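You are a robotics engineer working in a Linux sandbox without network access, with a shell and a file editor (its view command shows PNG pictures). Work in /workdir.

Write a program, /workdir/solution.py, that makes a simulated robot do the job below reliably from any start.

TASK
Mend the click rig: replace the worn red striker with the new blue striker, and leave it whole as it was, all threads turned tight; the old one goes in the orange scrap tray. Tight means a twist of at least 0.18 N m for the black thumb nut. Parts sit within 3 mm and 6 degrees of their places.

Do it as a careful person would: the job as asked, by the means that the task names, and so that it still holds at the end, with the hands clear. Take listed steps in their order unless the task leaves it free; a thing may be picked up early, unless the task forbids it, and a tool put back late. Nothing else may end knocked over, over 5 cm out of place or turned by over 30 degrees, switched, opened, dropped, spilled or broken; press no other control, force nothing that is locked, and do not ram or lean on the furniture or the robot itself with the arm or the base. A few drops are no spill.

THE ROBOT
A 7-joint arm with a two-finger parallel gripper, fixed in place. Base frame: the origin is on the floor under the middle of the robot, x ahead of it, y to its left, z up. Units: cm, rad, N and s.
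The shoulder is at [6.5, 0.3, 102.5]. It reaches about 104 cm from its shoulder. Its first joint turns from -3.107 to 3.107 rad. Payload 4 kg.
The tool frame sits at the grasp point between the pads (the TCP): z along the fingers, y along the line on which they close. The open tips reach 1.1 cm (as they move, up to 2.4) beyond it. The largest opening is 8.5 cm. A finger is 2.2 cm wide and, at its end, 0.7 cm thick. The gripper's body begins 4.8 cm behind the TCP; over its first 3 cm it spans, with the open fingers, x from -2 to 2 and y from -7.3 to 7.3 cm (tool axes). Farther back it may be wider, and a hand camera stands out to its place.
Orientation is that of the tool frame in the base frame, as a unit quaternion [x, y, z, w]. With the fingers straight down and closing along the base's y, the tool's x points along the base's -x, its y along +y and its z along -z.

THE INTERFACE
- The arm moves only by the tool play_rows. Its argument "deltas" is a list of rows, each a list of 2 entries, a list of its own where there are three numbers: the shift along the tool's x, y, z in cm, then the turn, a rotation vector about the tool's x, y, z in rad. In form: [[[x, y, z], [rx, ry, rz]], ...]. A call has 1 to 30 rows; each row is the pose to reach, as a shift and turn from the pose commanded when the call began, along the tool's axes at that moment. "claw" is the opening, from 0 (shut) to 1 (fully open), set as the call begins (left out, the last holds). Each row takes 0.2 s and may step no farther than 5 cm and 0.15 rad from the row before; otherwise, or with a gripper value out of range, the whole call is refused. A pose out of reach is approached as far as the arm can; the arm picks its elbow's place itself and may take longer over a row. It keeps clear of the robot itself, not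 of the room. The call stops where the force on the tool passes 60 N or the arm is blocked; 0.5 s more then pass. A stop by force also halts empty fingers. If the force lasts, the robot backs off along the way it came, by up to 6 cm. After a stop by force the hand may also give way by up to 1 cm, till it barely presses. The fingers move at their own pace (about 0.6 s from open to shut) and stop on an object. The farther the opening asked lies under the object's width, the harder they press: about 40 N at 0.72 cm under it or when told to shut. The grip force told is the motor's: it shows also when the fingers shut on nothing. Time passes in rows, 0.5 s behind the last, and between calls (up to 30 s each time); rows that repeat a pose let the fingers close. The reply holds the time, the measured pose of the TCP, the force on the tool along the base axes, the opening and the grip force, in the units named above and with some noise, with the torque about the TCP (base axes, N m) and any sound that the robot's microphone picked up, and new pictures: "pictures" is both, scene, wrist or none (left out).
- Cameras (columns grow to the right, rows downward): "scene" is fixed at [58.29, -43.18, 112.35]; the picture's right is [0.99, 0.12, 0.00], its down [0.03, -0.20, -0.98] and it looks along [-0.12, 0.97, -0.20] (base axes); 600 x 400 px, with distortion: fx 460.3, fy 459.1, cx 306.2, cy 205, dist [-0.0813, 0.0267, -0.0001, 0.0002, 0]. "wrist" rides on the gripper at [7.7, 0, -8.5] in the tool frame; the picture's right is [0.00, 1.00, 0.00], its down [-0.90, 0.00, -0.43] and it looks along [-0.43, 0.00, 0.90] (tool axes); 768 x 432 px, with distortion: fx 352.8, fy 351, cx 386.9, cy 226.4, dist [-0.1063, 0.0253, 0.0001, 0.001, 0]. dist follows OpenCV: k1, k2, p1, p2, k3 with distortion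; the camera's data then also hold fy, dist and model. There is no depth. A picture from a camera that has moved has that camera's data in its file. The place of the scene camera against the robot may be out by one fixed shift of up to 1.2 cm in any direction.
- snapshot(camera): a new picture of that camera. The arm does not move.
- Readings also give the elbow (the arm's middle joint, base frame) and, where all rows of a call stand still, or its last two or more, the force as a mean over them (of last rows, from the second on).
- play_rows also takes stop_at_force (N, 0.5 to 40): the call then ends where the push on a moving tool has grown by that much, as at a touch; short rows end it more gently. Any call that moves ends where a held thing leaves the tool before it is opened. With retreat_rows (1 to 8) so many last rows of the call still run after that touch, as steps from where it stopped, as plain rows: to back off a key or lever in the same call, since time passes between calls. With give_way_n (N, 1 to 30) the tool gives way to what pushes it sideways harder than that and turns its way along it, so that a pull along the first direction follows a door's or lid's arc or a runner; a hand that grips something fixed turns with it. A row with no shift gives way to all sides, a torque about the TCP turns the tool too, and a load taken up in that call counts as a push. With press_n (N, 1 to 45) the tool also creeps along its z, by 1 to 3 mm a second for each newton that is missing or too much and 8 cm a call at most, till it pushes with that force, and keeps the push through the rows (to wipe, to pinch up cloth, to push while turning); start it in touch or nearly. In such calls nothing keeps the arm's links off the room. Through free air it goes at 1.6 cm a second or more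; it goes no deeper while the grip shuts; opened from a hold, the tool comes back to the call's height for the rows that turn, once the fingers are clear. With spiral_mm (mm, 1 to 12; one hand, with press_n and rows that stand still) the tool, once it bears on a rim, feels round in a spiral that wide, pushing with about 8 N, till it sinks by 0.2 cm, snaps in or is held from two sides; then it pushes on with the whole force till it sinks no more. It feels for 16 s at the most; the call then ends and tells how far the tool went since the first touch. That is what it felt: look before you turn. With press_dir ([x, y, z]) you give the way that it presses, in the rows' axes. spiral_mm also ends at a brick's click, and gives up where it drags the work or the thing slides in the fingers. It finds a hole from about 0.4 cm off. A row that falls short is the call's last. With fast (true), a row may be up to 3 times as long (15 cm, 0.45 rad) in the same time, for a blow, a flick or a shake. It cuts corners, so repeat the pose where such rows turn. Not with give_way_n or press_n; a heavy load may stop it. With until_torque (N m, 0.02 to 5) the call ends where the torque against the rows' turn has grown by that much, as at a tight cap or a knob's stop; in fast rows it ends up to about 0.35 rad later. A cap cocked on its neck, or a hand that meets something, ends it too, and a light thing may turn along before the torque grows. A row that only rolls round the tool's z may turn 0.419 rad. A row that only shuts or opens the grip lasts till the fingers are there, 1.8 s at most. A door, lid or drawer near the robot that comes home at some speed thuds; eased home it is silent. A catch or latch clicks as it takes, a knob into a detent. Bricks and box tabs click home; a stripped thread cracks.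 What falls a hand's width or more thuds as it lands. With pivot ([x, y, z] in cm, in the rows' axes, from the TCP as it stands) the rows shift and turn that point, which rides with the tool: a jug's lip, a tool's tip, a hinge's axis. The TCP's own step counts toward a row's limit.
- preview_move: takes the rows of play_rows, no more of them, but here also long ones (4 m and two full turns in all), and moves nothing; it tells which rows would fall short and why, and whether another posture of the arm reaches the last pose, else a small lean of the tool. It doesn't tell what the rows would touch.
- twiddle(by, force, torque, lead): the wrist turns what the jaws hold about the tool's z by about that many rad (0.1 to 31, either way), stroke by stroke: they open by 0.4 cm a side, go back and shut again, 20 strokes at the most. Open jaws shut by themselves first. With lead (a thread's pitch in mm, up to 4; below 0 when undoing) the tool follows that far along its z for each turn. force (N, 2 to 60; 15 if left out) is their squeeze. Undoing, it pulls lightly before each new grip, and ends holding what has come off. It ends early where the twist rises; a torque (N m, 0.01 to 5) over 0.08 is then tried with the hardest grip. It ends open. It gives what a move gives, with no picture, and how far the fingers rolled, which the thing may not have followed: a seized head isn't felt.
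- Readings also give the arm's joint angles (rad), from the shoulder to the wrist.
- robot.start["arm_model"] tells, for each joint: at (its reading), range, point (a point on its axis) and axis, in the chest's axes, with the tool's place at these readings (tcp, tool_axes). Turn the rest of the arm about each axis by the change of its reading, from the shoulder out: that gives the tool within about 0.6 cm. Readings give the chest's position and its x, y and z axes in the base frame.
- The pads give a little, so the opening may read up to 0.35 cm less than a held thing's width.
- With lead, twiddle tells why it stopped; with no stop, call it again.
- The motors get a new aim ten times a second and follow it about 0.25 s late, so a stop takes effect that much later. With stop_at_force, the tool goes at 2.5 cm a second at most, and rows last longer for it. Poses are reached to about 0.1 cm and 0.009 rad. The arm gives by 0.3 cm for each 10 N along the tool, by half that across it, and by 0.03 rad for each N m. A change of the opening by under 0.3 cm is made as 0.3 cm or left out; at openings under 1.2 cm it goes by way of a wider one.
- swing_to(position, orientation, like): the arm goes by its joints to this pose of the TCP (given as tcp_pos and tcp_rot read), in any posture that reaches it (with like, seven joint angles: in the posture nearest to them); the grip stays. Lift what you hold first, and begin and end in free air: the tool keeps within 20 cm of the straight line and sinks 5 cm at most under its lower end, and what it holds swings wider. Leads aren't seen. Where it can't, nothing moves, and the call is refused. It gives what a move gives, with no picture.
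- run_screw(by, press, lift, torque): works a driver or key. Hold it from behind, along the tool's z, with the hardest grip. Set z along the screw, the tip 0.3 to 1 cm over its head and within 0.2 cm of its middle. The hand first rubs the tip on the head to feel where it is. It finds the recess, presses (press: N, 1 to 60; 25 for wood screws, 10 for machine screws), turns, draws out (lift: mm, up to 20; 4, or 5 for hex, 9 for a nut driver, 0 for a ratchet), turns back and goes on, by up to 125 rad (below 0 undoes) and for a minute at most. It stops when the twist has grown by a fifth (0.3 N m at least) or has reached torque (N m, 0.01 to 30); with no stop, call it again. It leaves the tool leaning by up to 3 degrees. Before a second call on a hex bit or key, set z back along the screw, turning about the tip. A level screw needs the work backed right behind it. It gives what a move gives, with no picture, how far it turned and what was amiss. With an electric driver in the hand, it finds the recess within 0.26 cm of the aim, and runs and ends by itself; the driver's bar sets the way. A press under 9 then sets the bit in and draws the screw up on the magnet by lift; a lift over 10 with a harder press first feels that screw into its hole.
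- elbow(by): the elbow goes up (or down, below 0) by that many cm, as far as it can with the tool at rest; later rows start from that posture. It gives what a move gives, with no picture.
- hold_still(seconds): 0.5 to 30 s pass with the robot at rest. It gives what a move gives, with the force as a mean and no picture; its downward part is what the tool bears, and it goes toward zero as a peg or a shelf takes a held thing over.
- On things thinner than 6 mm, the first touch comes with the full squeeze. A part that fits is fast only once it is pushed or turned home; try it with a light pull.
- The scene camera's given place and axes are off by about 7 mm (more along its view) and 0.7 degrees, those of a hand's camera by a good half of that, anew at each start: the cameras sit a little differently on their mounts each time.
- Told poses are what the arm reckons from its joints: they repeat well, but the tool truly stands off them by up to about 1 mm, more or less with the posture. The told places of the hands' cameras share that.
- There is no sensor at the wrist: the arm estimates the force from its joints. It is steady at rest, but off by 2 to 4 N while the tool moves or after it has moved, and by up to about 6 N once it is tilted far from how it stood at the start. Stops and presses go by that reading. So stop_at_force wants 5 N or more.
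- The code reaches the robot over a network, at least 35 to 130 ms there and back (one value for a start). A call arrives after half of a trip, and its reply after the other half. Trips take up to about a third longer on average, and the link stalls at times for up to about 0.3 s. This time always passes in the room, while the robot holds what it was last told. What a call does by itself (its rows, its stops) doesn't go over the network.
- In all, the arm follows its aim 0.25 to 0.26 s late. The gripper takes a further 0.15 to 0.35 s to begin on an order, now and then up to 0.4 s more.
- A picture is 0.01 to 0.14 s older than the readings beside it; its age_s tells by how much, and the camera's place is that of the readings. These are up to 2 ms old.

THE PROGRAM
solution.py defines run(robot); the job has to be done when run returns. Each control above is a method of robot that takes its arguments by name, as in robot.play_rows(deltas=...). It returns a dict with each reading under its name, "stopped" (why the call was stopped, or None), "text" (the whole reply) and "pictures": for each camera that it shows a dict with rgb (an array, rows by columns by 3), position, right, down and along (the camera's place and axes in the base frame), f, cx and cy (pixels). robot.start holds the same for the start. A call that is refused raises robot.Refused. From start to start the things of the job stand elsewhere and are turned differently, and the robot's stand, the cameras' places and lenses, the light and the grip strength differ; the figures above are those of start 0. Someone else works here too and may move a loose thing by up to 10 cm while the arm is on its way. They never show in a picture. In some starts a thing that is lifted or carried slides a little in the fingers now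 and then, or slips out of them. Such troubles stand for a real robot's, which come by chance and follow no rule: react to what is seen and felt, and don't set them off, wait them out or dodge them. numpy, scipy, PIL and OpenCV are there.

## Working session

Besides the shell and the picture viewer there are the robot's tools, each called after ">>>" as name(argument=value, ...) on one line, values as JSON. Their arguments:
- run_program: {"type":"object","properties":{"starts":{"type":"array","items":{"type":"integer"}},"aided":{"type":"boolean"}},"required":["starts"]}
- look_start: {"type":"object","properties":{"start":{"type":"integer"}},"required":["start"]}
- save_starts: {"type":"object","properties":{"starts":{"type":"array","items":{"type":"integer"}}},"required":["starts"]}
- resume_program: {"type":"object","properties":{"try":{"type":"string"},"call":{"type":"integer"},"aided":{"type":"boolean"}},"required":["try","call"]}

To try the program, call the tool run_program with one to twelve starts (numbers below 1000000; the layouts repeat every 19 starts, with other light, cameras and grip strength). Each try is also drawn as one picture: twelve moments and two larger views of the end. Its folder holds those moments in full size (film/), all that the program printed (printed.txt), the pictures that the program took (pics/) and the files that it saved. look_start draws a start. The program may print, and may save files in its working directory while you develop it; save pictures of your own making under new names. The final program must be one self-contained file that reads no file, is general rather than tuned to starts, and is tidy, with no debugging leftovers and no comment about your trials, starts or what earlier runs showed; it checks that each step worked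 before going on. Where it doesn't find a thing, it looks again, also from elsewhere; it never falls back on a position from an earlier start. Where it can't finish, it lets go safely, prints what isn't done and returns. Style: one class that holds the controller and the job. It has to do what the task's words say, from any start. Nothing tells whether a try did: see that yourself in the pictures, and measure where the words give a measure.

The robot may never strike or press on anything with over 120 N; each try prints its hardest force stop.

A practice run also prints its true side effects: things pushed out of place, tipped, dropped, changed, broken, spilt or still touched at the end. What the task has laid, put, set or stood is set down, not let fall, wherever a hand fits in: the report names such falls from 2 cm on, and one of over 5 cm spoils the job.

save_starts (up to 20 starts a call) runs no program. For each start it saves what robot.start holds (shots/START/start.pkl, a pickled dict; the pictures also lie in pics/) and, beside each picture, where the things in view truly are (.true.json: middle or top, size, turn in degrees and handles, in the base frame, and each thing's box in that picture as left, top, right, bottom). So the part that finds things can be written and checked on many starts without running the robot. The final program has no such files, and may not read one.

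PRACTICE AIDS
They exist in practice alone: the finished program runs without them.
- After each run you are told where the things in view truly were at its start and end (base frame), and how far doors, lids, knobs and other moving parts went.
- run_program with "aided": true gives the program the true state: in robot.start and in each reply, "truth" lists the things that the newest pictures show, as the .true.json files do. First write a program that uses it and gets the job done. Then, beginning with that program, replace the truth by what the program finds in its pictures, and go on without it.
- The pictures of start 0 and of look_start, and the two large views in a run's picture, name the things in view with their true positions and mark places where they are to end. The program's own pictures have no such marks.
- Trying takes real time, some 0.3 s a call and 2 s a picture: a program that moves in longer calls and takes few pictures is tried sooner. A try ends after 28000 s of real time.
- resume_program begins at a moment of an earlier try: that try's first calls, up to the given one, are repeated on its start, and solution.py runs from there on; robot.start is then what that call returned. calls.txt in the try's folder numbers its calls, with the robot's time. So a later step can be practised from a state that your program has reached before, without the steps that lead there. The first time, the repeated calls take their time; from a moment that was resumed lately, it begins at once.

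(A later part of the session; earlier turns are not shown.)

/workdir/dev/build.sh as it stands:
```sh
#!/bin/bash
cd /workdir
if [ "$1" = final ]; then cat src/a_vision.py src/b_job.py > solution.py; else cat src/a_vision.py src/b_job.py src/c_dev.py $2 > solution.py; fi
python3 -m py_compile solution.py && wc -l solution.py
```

>>> run_program(starts=[1107,607,1025,1068,1044,1069,1049,10,1120], aided=true)

```text
start 1107: the program ran to its end; ended at 50 s after 18 calls; force stops 0; side effects: none; picture: runs/032_start1107/film.png
truly, at the start (base frame, cm): new blue striker middle [48.5, 63.0, 79.0], turned 0.0 degrees; blue striker middle [28.1, 59.0, 82.4], turned 0.0 degrees; orange buffer middle [24.9, 59.0, 85.5], turned 0.0 degrees; orange buffer middle [28.1, 59.0, 85.5], turned 0.0 degrees; white coil block middle [26.5, 59.0, 87.7], turned 0.0 degrees; yellow clamp bar middle [26.5, 59.0, 89.3], turned 0.0 degrees; black thumb nut middle [17.7, 59.0, 90.4], turned 0.0 degrees; black thumb nut middle [35.3, 59.0, 90.4], turned 0.0 degrees; worn red striker middle [24.9, 59.0, 82.4], turned 0.0 degrees; orange scrap tray top [0.5, 63.0, 75.4], turned 0.0 degrees
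truly, at the end (base frame, cm): new blue striker middle [48.5, 63.0, 79.0], turned 0.0 degrees; blue striker middle [28.1, 59.0, 82.4], turned 0.0 degrees; orange buffer middle [24.9, 59.0, 85.5], turned 0.0 degrees; orange buffer middle [28.1, 59.0, 85.5], turned 0.0 degrees; white coil block middle [26.5, 59.0, 87.7], turned 0.0 degrees; yellow clamp bar middle [26.5, 59.0, 89.3], turned 0.0 degrees; black thumb nut middle [17.7, 59.0, 90.4], turned 0.0 degrees; black thumb nut middle [35.3, 59.0, 90.4], turned 0.0 degrees; worn red striker middle [24.9, 59.0, 82.4], turned 0.0 degrees; orange scrap tray top [0.5, 63.0, 75.4], turned 0.0 degrees; right mouse button middle [24.7, 60.7, 78.9], turned to -0.0 degrees (shut 0.0, open 1.0); left mouse button middle [28.3, 60.7, 78.9], turned to -0.0 degrees (shut 0.0, open 1.0); finished mouse middle [26.5, 63.3, 78.1], turned 0.0 degrees; white palm cover middle [26.5, 67.2, 78.6], turned 0.0 degrees; orange scrap tray middle [0.5, 63.0, 76.2], turned 0.0 degrees; leaflet middle [26.3, 91.0, 88.3], turned 4.0 degrees
truly, parts that move: right mouse button turns from 0 (shut) to 1 (open) degrees: -0 at the start, -0 to -0 on the way, -0 at the end; left mouse button turns from 0 (shut) to 1 (open) degrees: -0 at the start, -0 to -0 on the way, -0 at the end
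[0.583, 0.138, 0.066, 1.775, -0.014, 1.23, 1.583] [ 36.51  18.02 102.69]
ok 111111111

start 607: the program ran to its end; ended at 51 s after 18 calls; force stops 0; side effects: none; picture: runs/032_start607/film.png
truly, at the start (base frame, cm): new blue striker middle [48.5, 63.0, 79.0], turned 0.0 degrees; blue striker middle [28.1, 59.0, 82.4], turned 0.0 degrees; orange buffer middle [24.9, 59.0, 85.5], turned 0.0 degrees; white coil block middle [26.5, 59.0, 87.7], turned 0.0 degrees; yellow clamp bar middle [26.5, 59.0, 89.3], turned 0.0 degrees; black thumb nut middle [17.7, 59.0, 90.4], turned 0.0 degrees; black thumb nut middle [35.3, 59.0, 90.4], turned 0.0 degrees; worn red striker middle [24.9, 59.0, 82.4], turned 0.0 degrees; orange scrap tray top [0.5, 63.0, 75.4], turned 0.0 degrees
truly, at the end (base frame, cm): new blue striker middle [48.5, 63.0, 79.0], turned 0.0 degrees; blue striker middle [28.1, 59.0, 82.4], turned 0.0 degrees; orange buffer middle [24.9, 59.0, 85.5], turned 0.0 degrees; white coil block middle [26.5, 59.0, 87.7], turned 0.0 degrees; yellow clamp bar middle [26.5, 59.0, 89.3], turned 0.0 degrees; black thumb nut middle [17.7, 59.0, 90.4], turned 0.0 degrees; black thumb nut middle [35.3, 59.0, 90.4], turned 0.0 degrees; worn red striker middle [24.9, 59.0, 82.4], turned 0.0 degrees; orange scrap tray top [0.5, 63.0, 75.4], turned 0.0 degrees; right mouse button middle [24.7, 60.7, 78.9], turned to -0.0 degrees (shut 0.0, open 1.0); left mouse button middle [28.3, 60.7, 78.9], turned to -0.0 degrees (shut 0.0, open 1.0); finished mouse middle [26.5, 63.3, 78.1], turned 0.0 degrees; white palm cover middle [26.5, 67.2, 78.6], turned 0.0 degrees; orange scrap tray middle [0.5, 63.0, 76.2], turned 0.0 degrees; leaflet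 middle [29.9, 88.9, 88.3], turned 0.0 degrees
truly, parts that move: right mouse button turns from 0 (shut) to 1 (open) degrees: -0 at the start, -0 to -0 on the way, -0 at the end; left mouse button turns from 0 (shut) to 1 (open) degrees: -0 at the start, -0 to -0 on the way, -0 at the end
[0.555, 0.105, 0.147, 1.812, -0.017, 1.223, 1.876] [ 37.06  14.19 102.73]
ok 111111111

start 1025: the program ran to its end; ended at 49 s after 18 calls; force stops 0; side effects: none; picture: runs/032_start1025/film.png
truly, at the start (base frame, cm): new blue striker middle [48.5, 63.0, 79.0], turned 0.0 degrees; blue striker middle [28.1, 59.0, 82.4], turned 0.0 degrees; orange buffer middle [24.9, 59.0, 85.5], turned 0.0 degrees; orange buffer middle [28.1, 59.0, 85.5], turned 0.0 degrees; white coil block middle [26.5, 59.0, 87.7], turned 0.0 degrees; yellow clamp bar middle [26.5, 59.0, 89.3], turned 0.0 degrees; black thumb nut middle [17.7, 59.0, 90.4], turned 0.0 degrees; black thumb nut middle [35.3, 59.0, 90.4], turned 0.0 degrees; worn red striker middle [24.9, 59.0, 82.4], turned 0.0 degrees; orange scrap tray top [0.5, 63.0, 75.4], turned 0.0 degrees
truly, at the end (base frame, cm): new blue striker middle [48.5, 63.0, 79.0], turned 0.0 degrees; blue striker middle [28.1, 59.0, 82.4], turned 0.0 degrees; orange buffer middle [24.9, 59.0, 85.5], turned 0.0 degrees; orange buffer middle [28.1, 59.0, 85.5], turned 0.0 degrees; white coil block middle [26.5, 59.0, 87.7], turned 0.0 degrees; yellow clamp bar middle [26.5, 59.0, 89.3], turned 0.0 degrees; black thumb nut middle [17.7, 59.0, 90.4], turned 0.0 degrees; black thumb nut middle [35.3, 59.0, 90.4], turned 0.0 degrees; worn red striker middle [24.9, 59.0, 82.4], turned 0.0 degrees; orange scrap tray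 top [0.5, 63.0, 75.4], turned 0.0 degrees; left mouse button middle [28.3, 60.7, 78.9], turned to -0.0 degrees (shut 0.0, open 1.0); right mouse button middle [24.7, 60.7, 78.9], turned to -0.0 degrees (shut 0.0, open 1.0); finished mouse middle [26.5, 63.3, 78.1], turned 0.0 degrees; white palm cover middle [26.5, 67.2, 78.6], turned 0.0 degrees; orange scrap tray middle [0.5, 63.0, 76.2], turned 0.0 degrees; leaflet middle [29.9, 88.9, 88.3], turned -1.0 degrees
truly, parts that move: right mouse button turns from 0 (shut) to 1 (open) degrees: -0 at the start, -0 to -0 on the way, -0 at the end; left mouse button turns from 0 (shut) to 1 (open) degrees: -0 at the start, -0 to -0 on the way, -0 at the end
[0.632, 0.134, 0.113, 1.778, -0.017, 1.23, 1.637] [ 36.36  18.09 102.69]
ok 111111111

start 1068: the program ran to its end; ended at 47 s after 18 calls; force stops 0; side effects: none; picture: runs/032_start1068/film.png
truly, at the start (base frame, cm): new blue striker middle [48.5, 63.0, 79.0], turned 0.0 degrees; blue striker middle [28.1, 59.0, 82.4], turned 0.0 degrees; orange buffer middle [24.9, 59.0, 85.5], turned 0.0 degrees; orange buffer middle [28.1, 59.0, 85.5], turned 0.0 degrees; white coil block middle [26.5, 59.0, 87.7], turned 0.0 degrees; yellow clamp bar middle [26.5, 59.0, 89.3], turned 0.0 degrees; black thumb nut middle [17.7, 59.0, 90.4], turned 0.0 degrees; black thumb nut middle [35.3, 59.0, 90.4], turned 0.0 degrees; worn red striker middle [24.9, 59.0, 82.4], turned 0.0 degrees; orange scrap tray top [0.5, 63.0, 75.4], turned 0.0 degrees
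truly, at the end (base frame, cm): new blue striker middle [48.5, 63.0, 79.0], turned 0.0 degrees; blue striker middle [28.1, 59.0, 82.4], turned 0.0 degrees; orange buffer middle [24.9, 59.0, 85.5], turned 0.0 degrees; orange buffer middle [28.1, 59.0, 85.5], turned 0.0 degrees; white coil block middle [26.5, 59.0, 87.7], turned 0.0 degrees; yellow clamp bar middle [26.5, 59.0, 89.3], turned 0.0 degrees; black thumb nut middle [17.7, 59.0, 90.4], turned 0.0 degrees; black thumb nut middle [35.3, 59.0, 90.4], turned 0.0 degrees; worn red striker middle [24.9, 59.0, 82.4], turned 0.0 degrees; orange scrap tray top [0.5, 63.0, 75.4], turned 0.0 degrees; right mouse button middle [24.7, 60.7, 78.9], turned to -0.0 degrees (shut 0.0, open 1.0); left mouse button middle [28.3, 60.7, 78.9], turned to -0.0 degrees (shut 0.0, open 1.0); finished mouse middle [26.5, 63.3, 78.1], turned 0.0 degrees; white palm cover middle [26.5, 67.2, 78.6], turned 0.0 degrees; orange scrap tray middle [0.5, 63.0, 76.2], turned 0.0 degrees; leaflet middle [16.3, 89.4, 88.3], turned -13.0 degrees
truly, parts that move: left mouse button turns from 0 (shut) to 1 (open) degrees: -0 at the start, -0 to -0 on the way, -0 at the end; right mouse button turns from 0 (shut) to 1 (open) degrees: -0 at the start, -0 to -0 on the way, -0 at the end
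1 refused swing_to [ 1.71  0.17 -0.06  1.74  0.01  1.23  1.38] it found no way there; nothing moved
[0.552, 0.168, -0.054, 1.74, 0.009, 1.234, 1.384] [ 36.2   20.71 102.66]
ok 111111111

start 1044: the program ran to its end; ended at 49 s after 18 calls; force stops 0; side effects: none; picture: runs/032_start1044/film.png
truly, at the start (base frame, cm): new blue striker middle [48.5, 63.0, 79.0], turned 0.0 degrees; blue striker middle [28.1, 59.0, 82.4], turned 0.0 degrees; orange buffer middle [24.9, 59.0, 85.5], turned 0.0 degrees; orange buffer middle [28.1, 59.0, 85.5], turned 0.0 degrees; white coil block middle [26.5, 59.0, 87.7], turned 0.0 degrees; yellow clamp bar middle [26.5, 59.0, 89.3], turned 0.0 degrees; black thumb nut middle [17.7, 59.0, 90.4], turned 0.0 degrees; black thumb nut middle [35.3, 59.0, 90.4], turned 0.0 degrees; worn red striker middle [24.9, 59.0, 82.4], turned 0.0 degrees; orange scrap tray top [0.5, 63.0, 75.4], turned 0.0 degrees; orange scrap tray middle [0.5, 63.0, 76.2], turned 0.0 degrees; right mouse button middle [24.7, 60.7, 78.9], turned to -0.0 degrees (shut 0.0, open 1.0)
truly, at the end (base frame, cm): new blue striker middle [48.5, 63.0, 79.0], turned 0.0 degrees; blue striker middle [28.1, 59.0, 82.4], turned 0.0 degrees; orange buffer middle [24.9, 59.0, 85.5], turned 0.0 degrees; orange buffer middle [28.1, 59.0, 85.5], turned 0.0 degrees; white coil block middle [26.5, 59.0, 87.7], turned 0.0 degrees; yellow clamp bar middle [26.5, 59.0, 89.3], turned 0.0 degrees; black thumb nut middle [17.7, 59.0, 90.4], turned 0.0 degrees; black thumb nut middle [35.3, 59.0, 90.4], turned 0.0 degrees; worn red striker middle [24.9, 59.0, 82.4], turned 0.0 degrees; orange scrap tray top [0.5, 63.0, 75.4], turned 0.0 degrees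; right mouse button middle [24.7, 60.7, 78.9], turned to -0.0 degrees (shut 0.0, open 1.0); left mouse button middle [28.3, 60.7, 78.9], turned to -0.0 degrees (shut 0.0, open 1.0); finished mouse middle [26.5, 63.3, 78.1], turned 0.0 degrees; white palm cover middle [26.5, 67.2, 78.6], turned 0.0 degrees; orange scrap tray middle [0.5, 63.0, 76.2], turned 0.0 degrees; leaflet middle [29.9, 88.9, 88.3], turned -1.0 degrees
truly, parts that move: right mouse button turns from 0 (shut) to 1 (open) degrees: -0 at the start, -0 to -0 on the way, -0 at the end; left mouse button turns from 0 (shut) to 1 (open) degrees: -0 at the start, -0 to -0 on the way, -0 at the end
[0.538, 0.155, -0.017, 1.752, 0.002, 1.234, 1.473] [ 36.7   19.12 102.71]
ok 111111111

start 1069: the program ran to its end; ended at 50 s after 18 calls; force stops 0; side effects: none; picture: runs/032_start1069/film.png
truly, at the start (base frame, cm): new blue striker middle [48.5, 63.0, 79.0], turned 0.0 degrees; blue striker middle [28.1, 59.0, 82.4], turned 0.0 degrees; orange buffer middle [24.9, 59.0, 85.5], turned 0.0 degrees; orange buffer middle [28.1, 59.0, 85.5], turned 0.0 degrees; white coil block middle [26.5, 59.0, 87.7], turned 0.0 degrees; yellow clamp bar middle [26.5, 59.0, 89.3], turned 0.0 degrees; black thumb nut middle [17.7, 59.0, 90.4], turned 0.0 degrees; black thumb nut middle [35.3, 59.0, 90.4], turned 0.0 degrees; worn red striker middle [24.9, 59.0, 82.4], turned 0.0 degrees; orange scrap tray top [0.5, 63.0, 75.4], turned 0.0 degrees; orange scrap tray middle [0.5, 63.0, 76.2], turned 0.0 degrees
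truly, at the end (base frame, cm): new blue striker middle [48.5, 63.0, 79.0], turned 0.0 degrees; blue striker middle [28.1, 59.0, 82.4], turned 0.0 degrees; orange buffer middle [24.9, 59.0, 85.5], turned 0.0 degrees; orange buffer middle [28.1, 59.0, 85.5], turned 0.0 degrees; white coil block middle [26.5, 59.0, 87.7], turned 0.0 degrees; yellow clamp bar middle [26.5, 59.0, 89.3], turned 0.0 degrees; black thumb nut middle [17.7, 59.0, 90.4], turned 0.0 degrees; black thumb nut middle [35.3, 59.0, 90.4], turned 0.0 degrees; worn red striker middle [24.9, 59.0, 82.4], turned 0.0 degrees; orange scrap tray top [0.5, 63.0, 75.4], turned 0.0 degrees; right mouse button middle [24.7, 60.7, 78.9], turned to -0.0 degrees (shut 0.0, open 1.0); left mouse button middle [28.3, 60.7, 78.9], turned to -0.0 degrees (shut 0.0, open 1.0); frosted light guide middle [26.5, 64.4, 79.0], turned 0.0 degrees; finished mouse middle [26.5, 63.3, 78.1], turned 0.0 degrees; white palm cover middle [26.5, 67.2, 78.6], turned 0.0 degrees; orange scrap tray middle [0.5, 63.0, 76.2], turned 0.0 degrees
truly, parts that move: right mouse button turns from 0 (shut) to 1 (open) degrees: -0 at the start, -0 to -0 on the way, -0 at the end; left mouse button turns from 0 (shut) to 1 (open) degrees: -0 at the start, -0 to -0 on the way, -0 at the end
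[0.565, 0.148, 0.005, 1.765, -0.003, 1.23, 1.497] [ 36.19  19.23 102.6 ]
ok 111111111

start 1049: the program ran to its end; ended at 47 s after 18 calls; force stops 0; side effects: none; picture: runs/032_start1049/film.png
truly, at the start (base frame, cm): new blue striker middle [48.5, 63.0, 79.0], turned 0.0 degrees; blue striker middle [28.1, 59.0, 82.4], turned 0.0 degrees; orange buffer middle [24.9, 59.0, 85.5], turned 0.0 degrees; orange buffer middle [28.1, 59.0, 85.5], turned 0.0 degrees; white coil block middle [26.5, 59.0, 87.7], turned 0.0 degrees; yellow clamp bar middle [26.5, 59.0, 89.3], turned 0.0 degrees; black thumb nut middle [17.7, 59.0, 90.4], turned 0.0 degrees; black thumb nut middle [35.3, 59.0, 90.4], turned 0.0 degrees; worn red striker middle [24.9, 59.0, 82.4], turned 0.0 degrees; orange scrap tray top [0.5, 63.0, 75.4], turned 0.0 degrees; orange scrap tray middle [0.5, 63.0, 76.2], turned 0.0 degrees
truly, at the end (base frame, cm): new blue striker middle [48.5, 63.0, 79.0], turned 0.0 degrees; blue striker middle [28.1, 59.0, 82.4], turned 0.0 degrees; orange buffer middle [24.9, 59.0, 85.5], turned 0.0 degrees; orange buffer middle [28.1, 59.0, 85.5], turned 0.0 degrees; white coil block middle [26.5, 59.0, 87.7], turned 0.0 degrees; yellow clamp bar middle [26.5, 59.0, 89.3], turned 0.0 degrees; black thumb nut middle [17.7, 59.0, 90.4], turned 0.0 degrees; black thumb nut middle [35.3, 59.0, 90.4], turned 0.0 degrees; worn red striker middle [24.9, 59.0, 82.4], turned 0.0 degrees; orange scrap tray top [0.5, 63.0, 75.4], turned 0.0 degrees; right mouse button middle [24.7, 60.7, 78.9], turned to -0.0 degrees (shut 0.0, open 1.0); left mouse button middle [28.3, 60.7, 78.9], turned to -0.0 degrees (shut 0.0, open 1.0); finished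 mouse middle [26.5, 63.3, 78.1], turned 0.0 degrees; white palm cover middle [26.5, 67.2, 78.6], turned 0.0 degrees; orange scrap tray middle [0.5, 63.0, 76.2], turned 0.0 degrees
truly, parts that move: left mouse button turns from 0 (shut) to 1 (open) degrees: -0 at the start, -0 to -0 on the way, -0 at the end; right mouse button turns from 0 (shut) to 1 (open) degrees: -0 at the start, -0 to -0 on the way, -0 at the end
1 refused swing_to [ 1.64  0.53 -0.76  1.35  0.36  1.39  0.8 ] it found no way there; nothing moved
[0.553, 0.532, -0.744, 1.347, 0.347, 1.389, 0.82] [ 32.05  40.66 102.77]
ok 111111111

start 10: the program ran to its end; ended at 47 s after 18 calls; force stops 0; side effects: none; picture: runs/032_start10/film.png
truly, at the start (base frame, cm): new blue striker middle [64.7, 31.5, 79.0], turned -45.0 degrees; blue striker middle [47.4, 43.1, 82.4], turned -45.0 degrees; orange buffer middle [45.2, 45.3, 85.5], turned -45.0 degrees; orange buffer middle [47.4, 43.1, 85.5], turned -45.0 degrees; white coil block middle [46.3, 44.2, 87.7], turned -45.0 degrees; yellow clamp bar middle [46.3, 44.2, 89.3], turned -45.0 degrees; black thumb nut middle [40.1, 50.4, 90.4], turned -45.0 degrees; black thumb nut middle [52.5, 38.0, 90.4], turned -45.0 degrees; worn red striker middle [45.2, 45.3, 82.4], turned -45.0 degrees; orange scrap tray top [34.6, 58.5, 75.4], turned -125.0 degrees
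truly, at the end (base frame, cm): new blue striker middle [64.7, 31.5, 79.0], turned -45.0 degrees; blue striker middle [47.4, 43.1, 82.4], turned -45.0 degrees; orange buffer middle [45.2, 45.3, 85.5], turned -45.0 degrees; orange buffer middle [47.4, 43.1, 85.5], turned -45.0 degrees; white coil block middle [46.3, 44.2, 87.7], turned -45.0 degrees; yellow clamp bar middle [46.3, 44.2, 89.3], turned -45.0 degrees; black thumb nut middle [40.1, 50.4, 90.4], turned -45.0 degrees; black thumb nut middle [52.5, 38.0, 90.4], turned -45.0 degrees; worn red striker middle [45.2, 45.3, 82.4], turned -45.0 degrees; orange scrap tray top [34.6, 58.5, 75.4], turned -125.0 degrees; left mouse button middle [48.8, 44.1, 78.9], turned to -0.0 degrees (shut 0.0, open 1.0); scroll wheel middle [47.0, 44.8, 78.6], turned to -0.0 degrees (shut 0.0, open 360.0); right mouse button middle [46.2, 46.7, 78.9], turned to -0.0 degrees (shut 0.0, open 1.0); frosted light guide middle [50.1, 48.0, 79.0], turned -45.0 degrees; finished mouse middle [49.4, 47.3, 78.1], turned -45.0 degrees; white palm cover middle [52.1, 50.0, 78.6], turned -45.0 degrees
truly, parts that move: left mouse button turns from 0 (shut) to 1 (open) degrees: -0 at the start, -0 to -0 on the way, -0 at the end; scroll wheel turns from 0 (shut) to 360 (open) degrees: -0 at the start, -0 to -0 on the way, -0 at the end; right mouse button turns from 0 (shut) to 1 (open) degrees: -0 at the start, -0 to -0 on the way, -0 at the end
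[0.546, 0.155, 0.014, 1.751, -0.002, 1.237, 1.506] [ 37.07  18.53 102.78]
ok 111111111

start 1120: the program ran to its end; ended at 46 s after 18 calls; force stops 0; side effects: none; picture: runs/032_start1120/film.png
truly, at the start (base frame, cm): new blue striker middle [48.5, 63.0, 79.0], turned 0.0 degrees; blue striker middle [28.1, 59.0, 82.4], turned 0.0 degrees; orange buffer middle [24.9, 59.0, 85.5], turned 0.0 degrees; orange buffer middle [28.1, 59.0, 85.5], turned 0.0 degrees; white coil block middle [26.5, 59.0, 87.7], turned 0.0 degrees; yellow clamp bar middle [26.5, 59.0, 89.3], turned 0.0 degrees; black thumb nut middle [17.7, 59.0, 90.4], turned 0.0 degrees; black thumb nut middle [35.3, 59.0, 90.4], turned 0.0 degrees; worn red striker middle [24.9, 59.0, 82.4], turned 0.0 degrees; orange scrap tray top [0.5, 63.0, 75.4], turned 0.0 degrees
truly, at the end (base frame, cm): new blue striker middle [48.5, 63.0, 79.0], turned 0.0 degrees; blue striker middle [28.1, 59.0, 82.4], turned 0.0 degrees; orange buffer middle [24.9, 59.0, 85.5], turned 0.0 degrees; orange buffer middle [28.1, 59.0, 85.5], turned 0.0 degrees; white coil block middle [26.5, 59.0, 87.7], turned 0.0 degrees; yellow clamp bar middle [26.5, 59.0, 89.3], turned 0.0 degrees; black thumb nut middle [17.7, 59.0, 90.4], turned 0.0 degrees; black thumb nut middle [35.3, 59.0, 90.4], turned 0.0 degrees; worn red striker middle [24.9, 59.0, 82.4], turned 0.0 degrees; orange scrap tray top [0.5, 63.0, 75.4], turned 0.0 degrees; right mouse button middle [24.7, 60.7, 78.9], turned to -0.0 degrees (shut 0.0, open 1.0); left mouse button middle [28.3, 60.7, 78.9], turned to -0.0 degrees (shut 0.0, open 1.0); finished mouse middle [26.5, 63.3, 78.1], turned 0.0 degrees; white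 palm cover middle [26.5, 67.2, 78.6], turned 0.0 degrees; orange scrap tray middle [0.5, 63.0, 76.2], turned 0.0 degrees; leaflet middle [29.9, 88.9, 88.3], turned -1.0 degrees
truly, parts that move: right mouse button turns from 0 (shut) to 1 (open) degrees: -0 at the start, -0 to -0 on the way, -0 at the end; left mouse button turns from 0 (shut) to 1 (open) degrees: -0 at the start, -0 to -0 on the way, -0 at the end
1 refused swing_to [ 1.27  0.28 -0.87  1.7   0.21  1.26  1.03] it found no way there; nothing moved
[0.552, 0.274, -0.859, 1.7, 0.204, 1.255, 1.042] [ 18.13  35.39 102.89]
ok 111111111
```

```bash
cd /workdir && dev/build.sh final && cp solution.py dev/final_033.py && rm -rf dev/src_033 && cp -r src dev/src_033 && md5sum solution.py && awk 'length>120' solution.py; tail -4 solution.py
```

```text
1355 solution.py
6a164ebcb9c33fcff753b1db3ab763e0  solution.py


def run(robot):
    RigMender(robot).mend()
```

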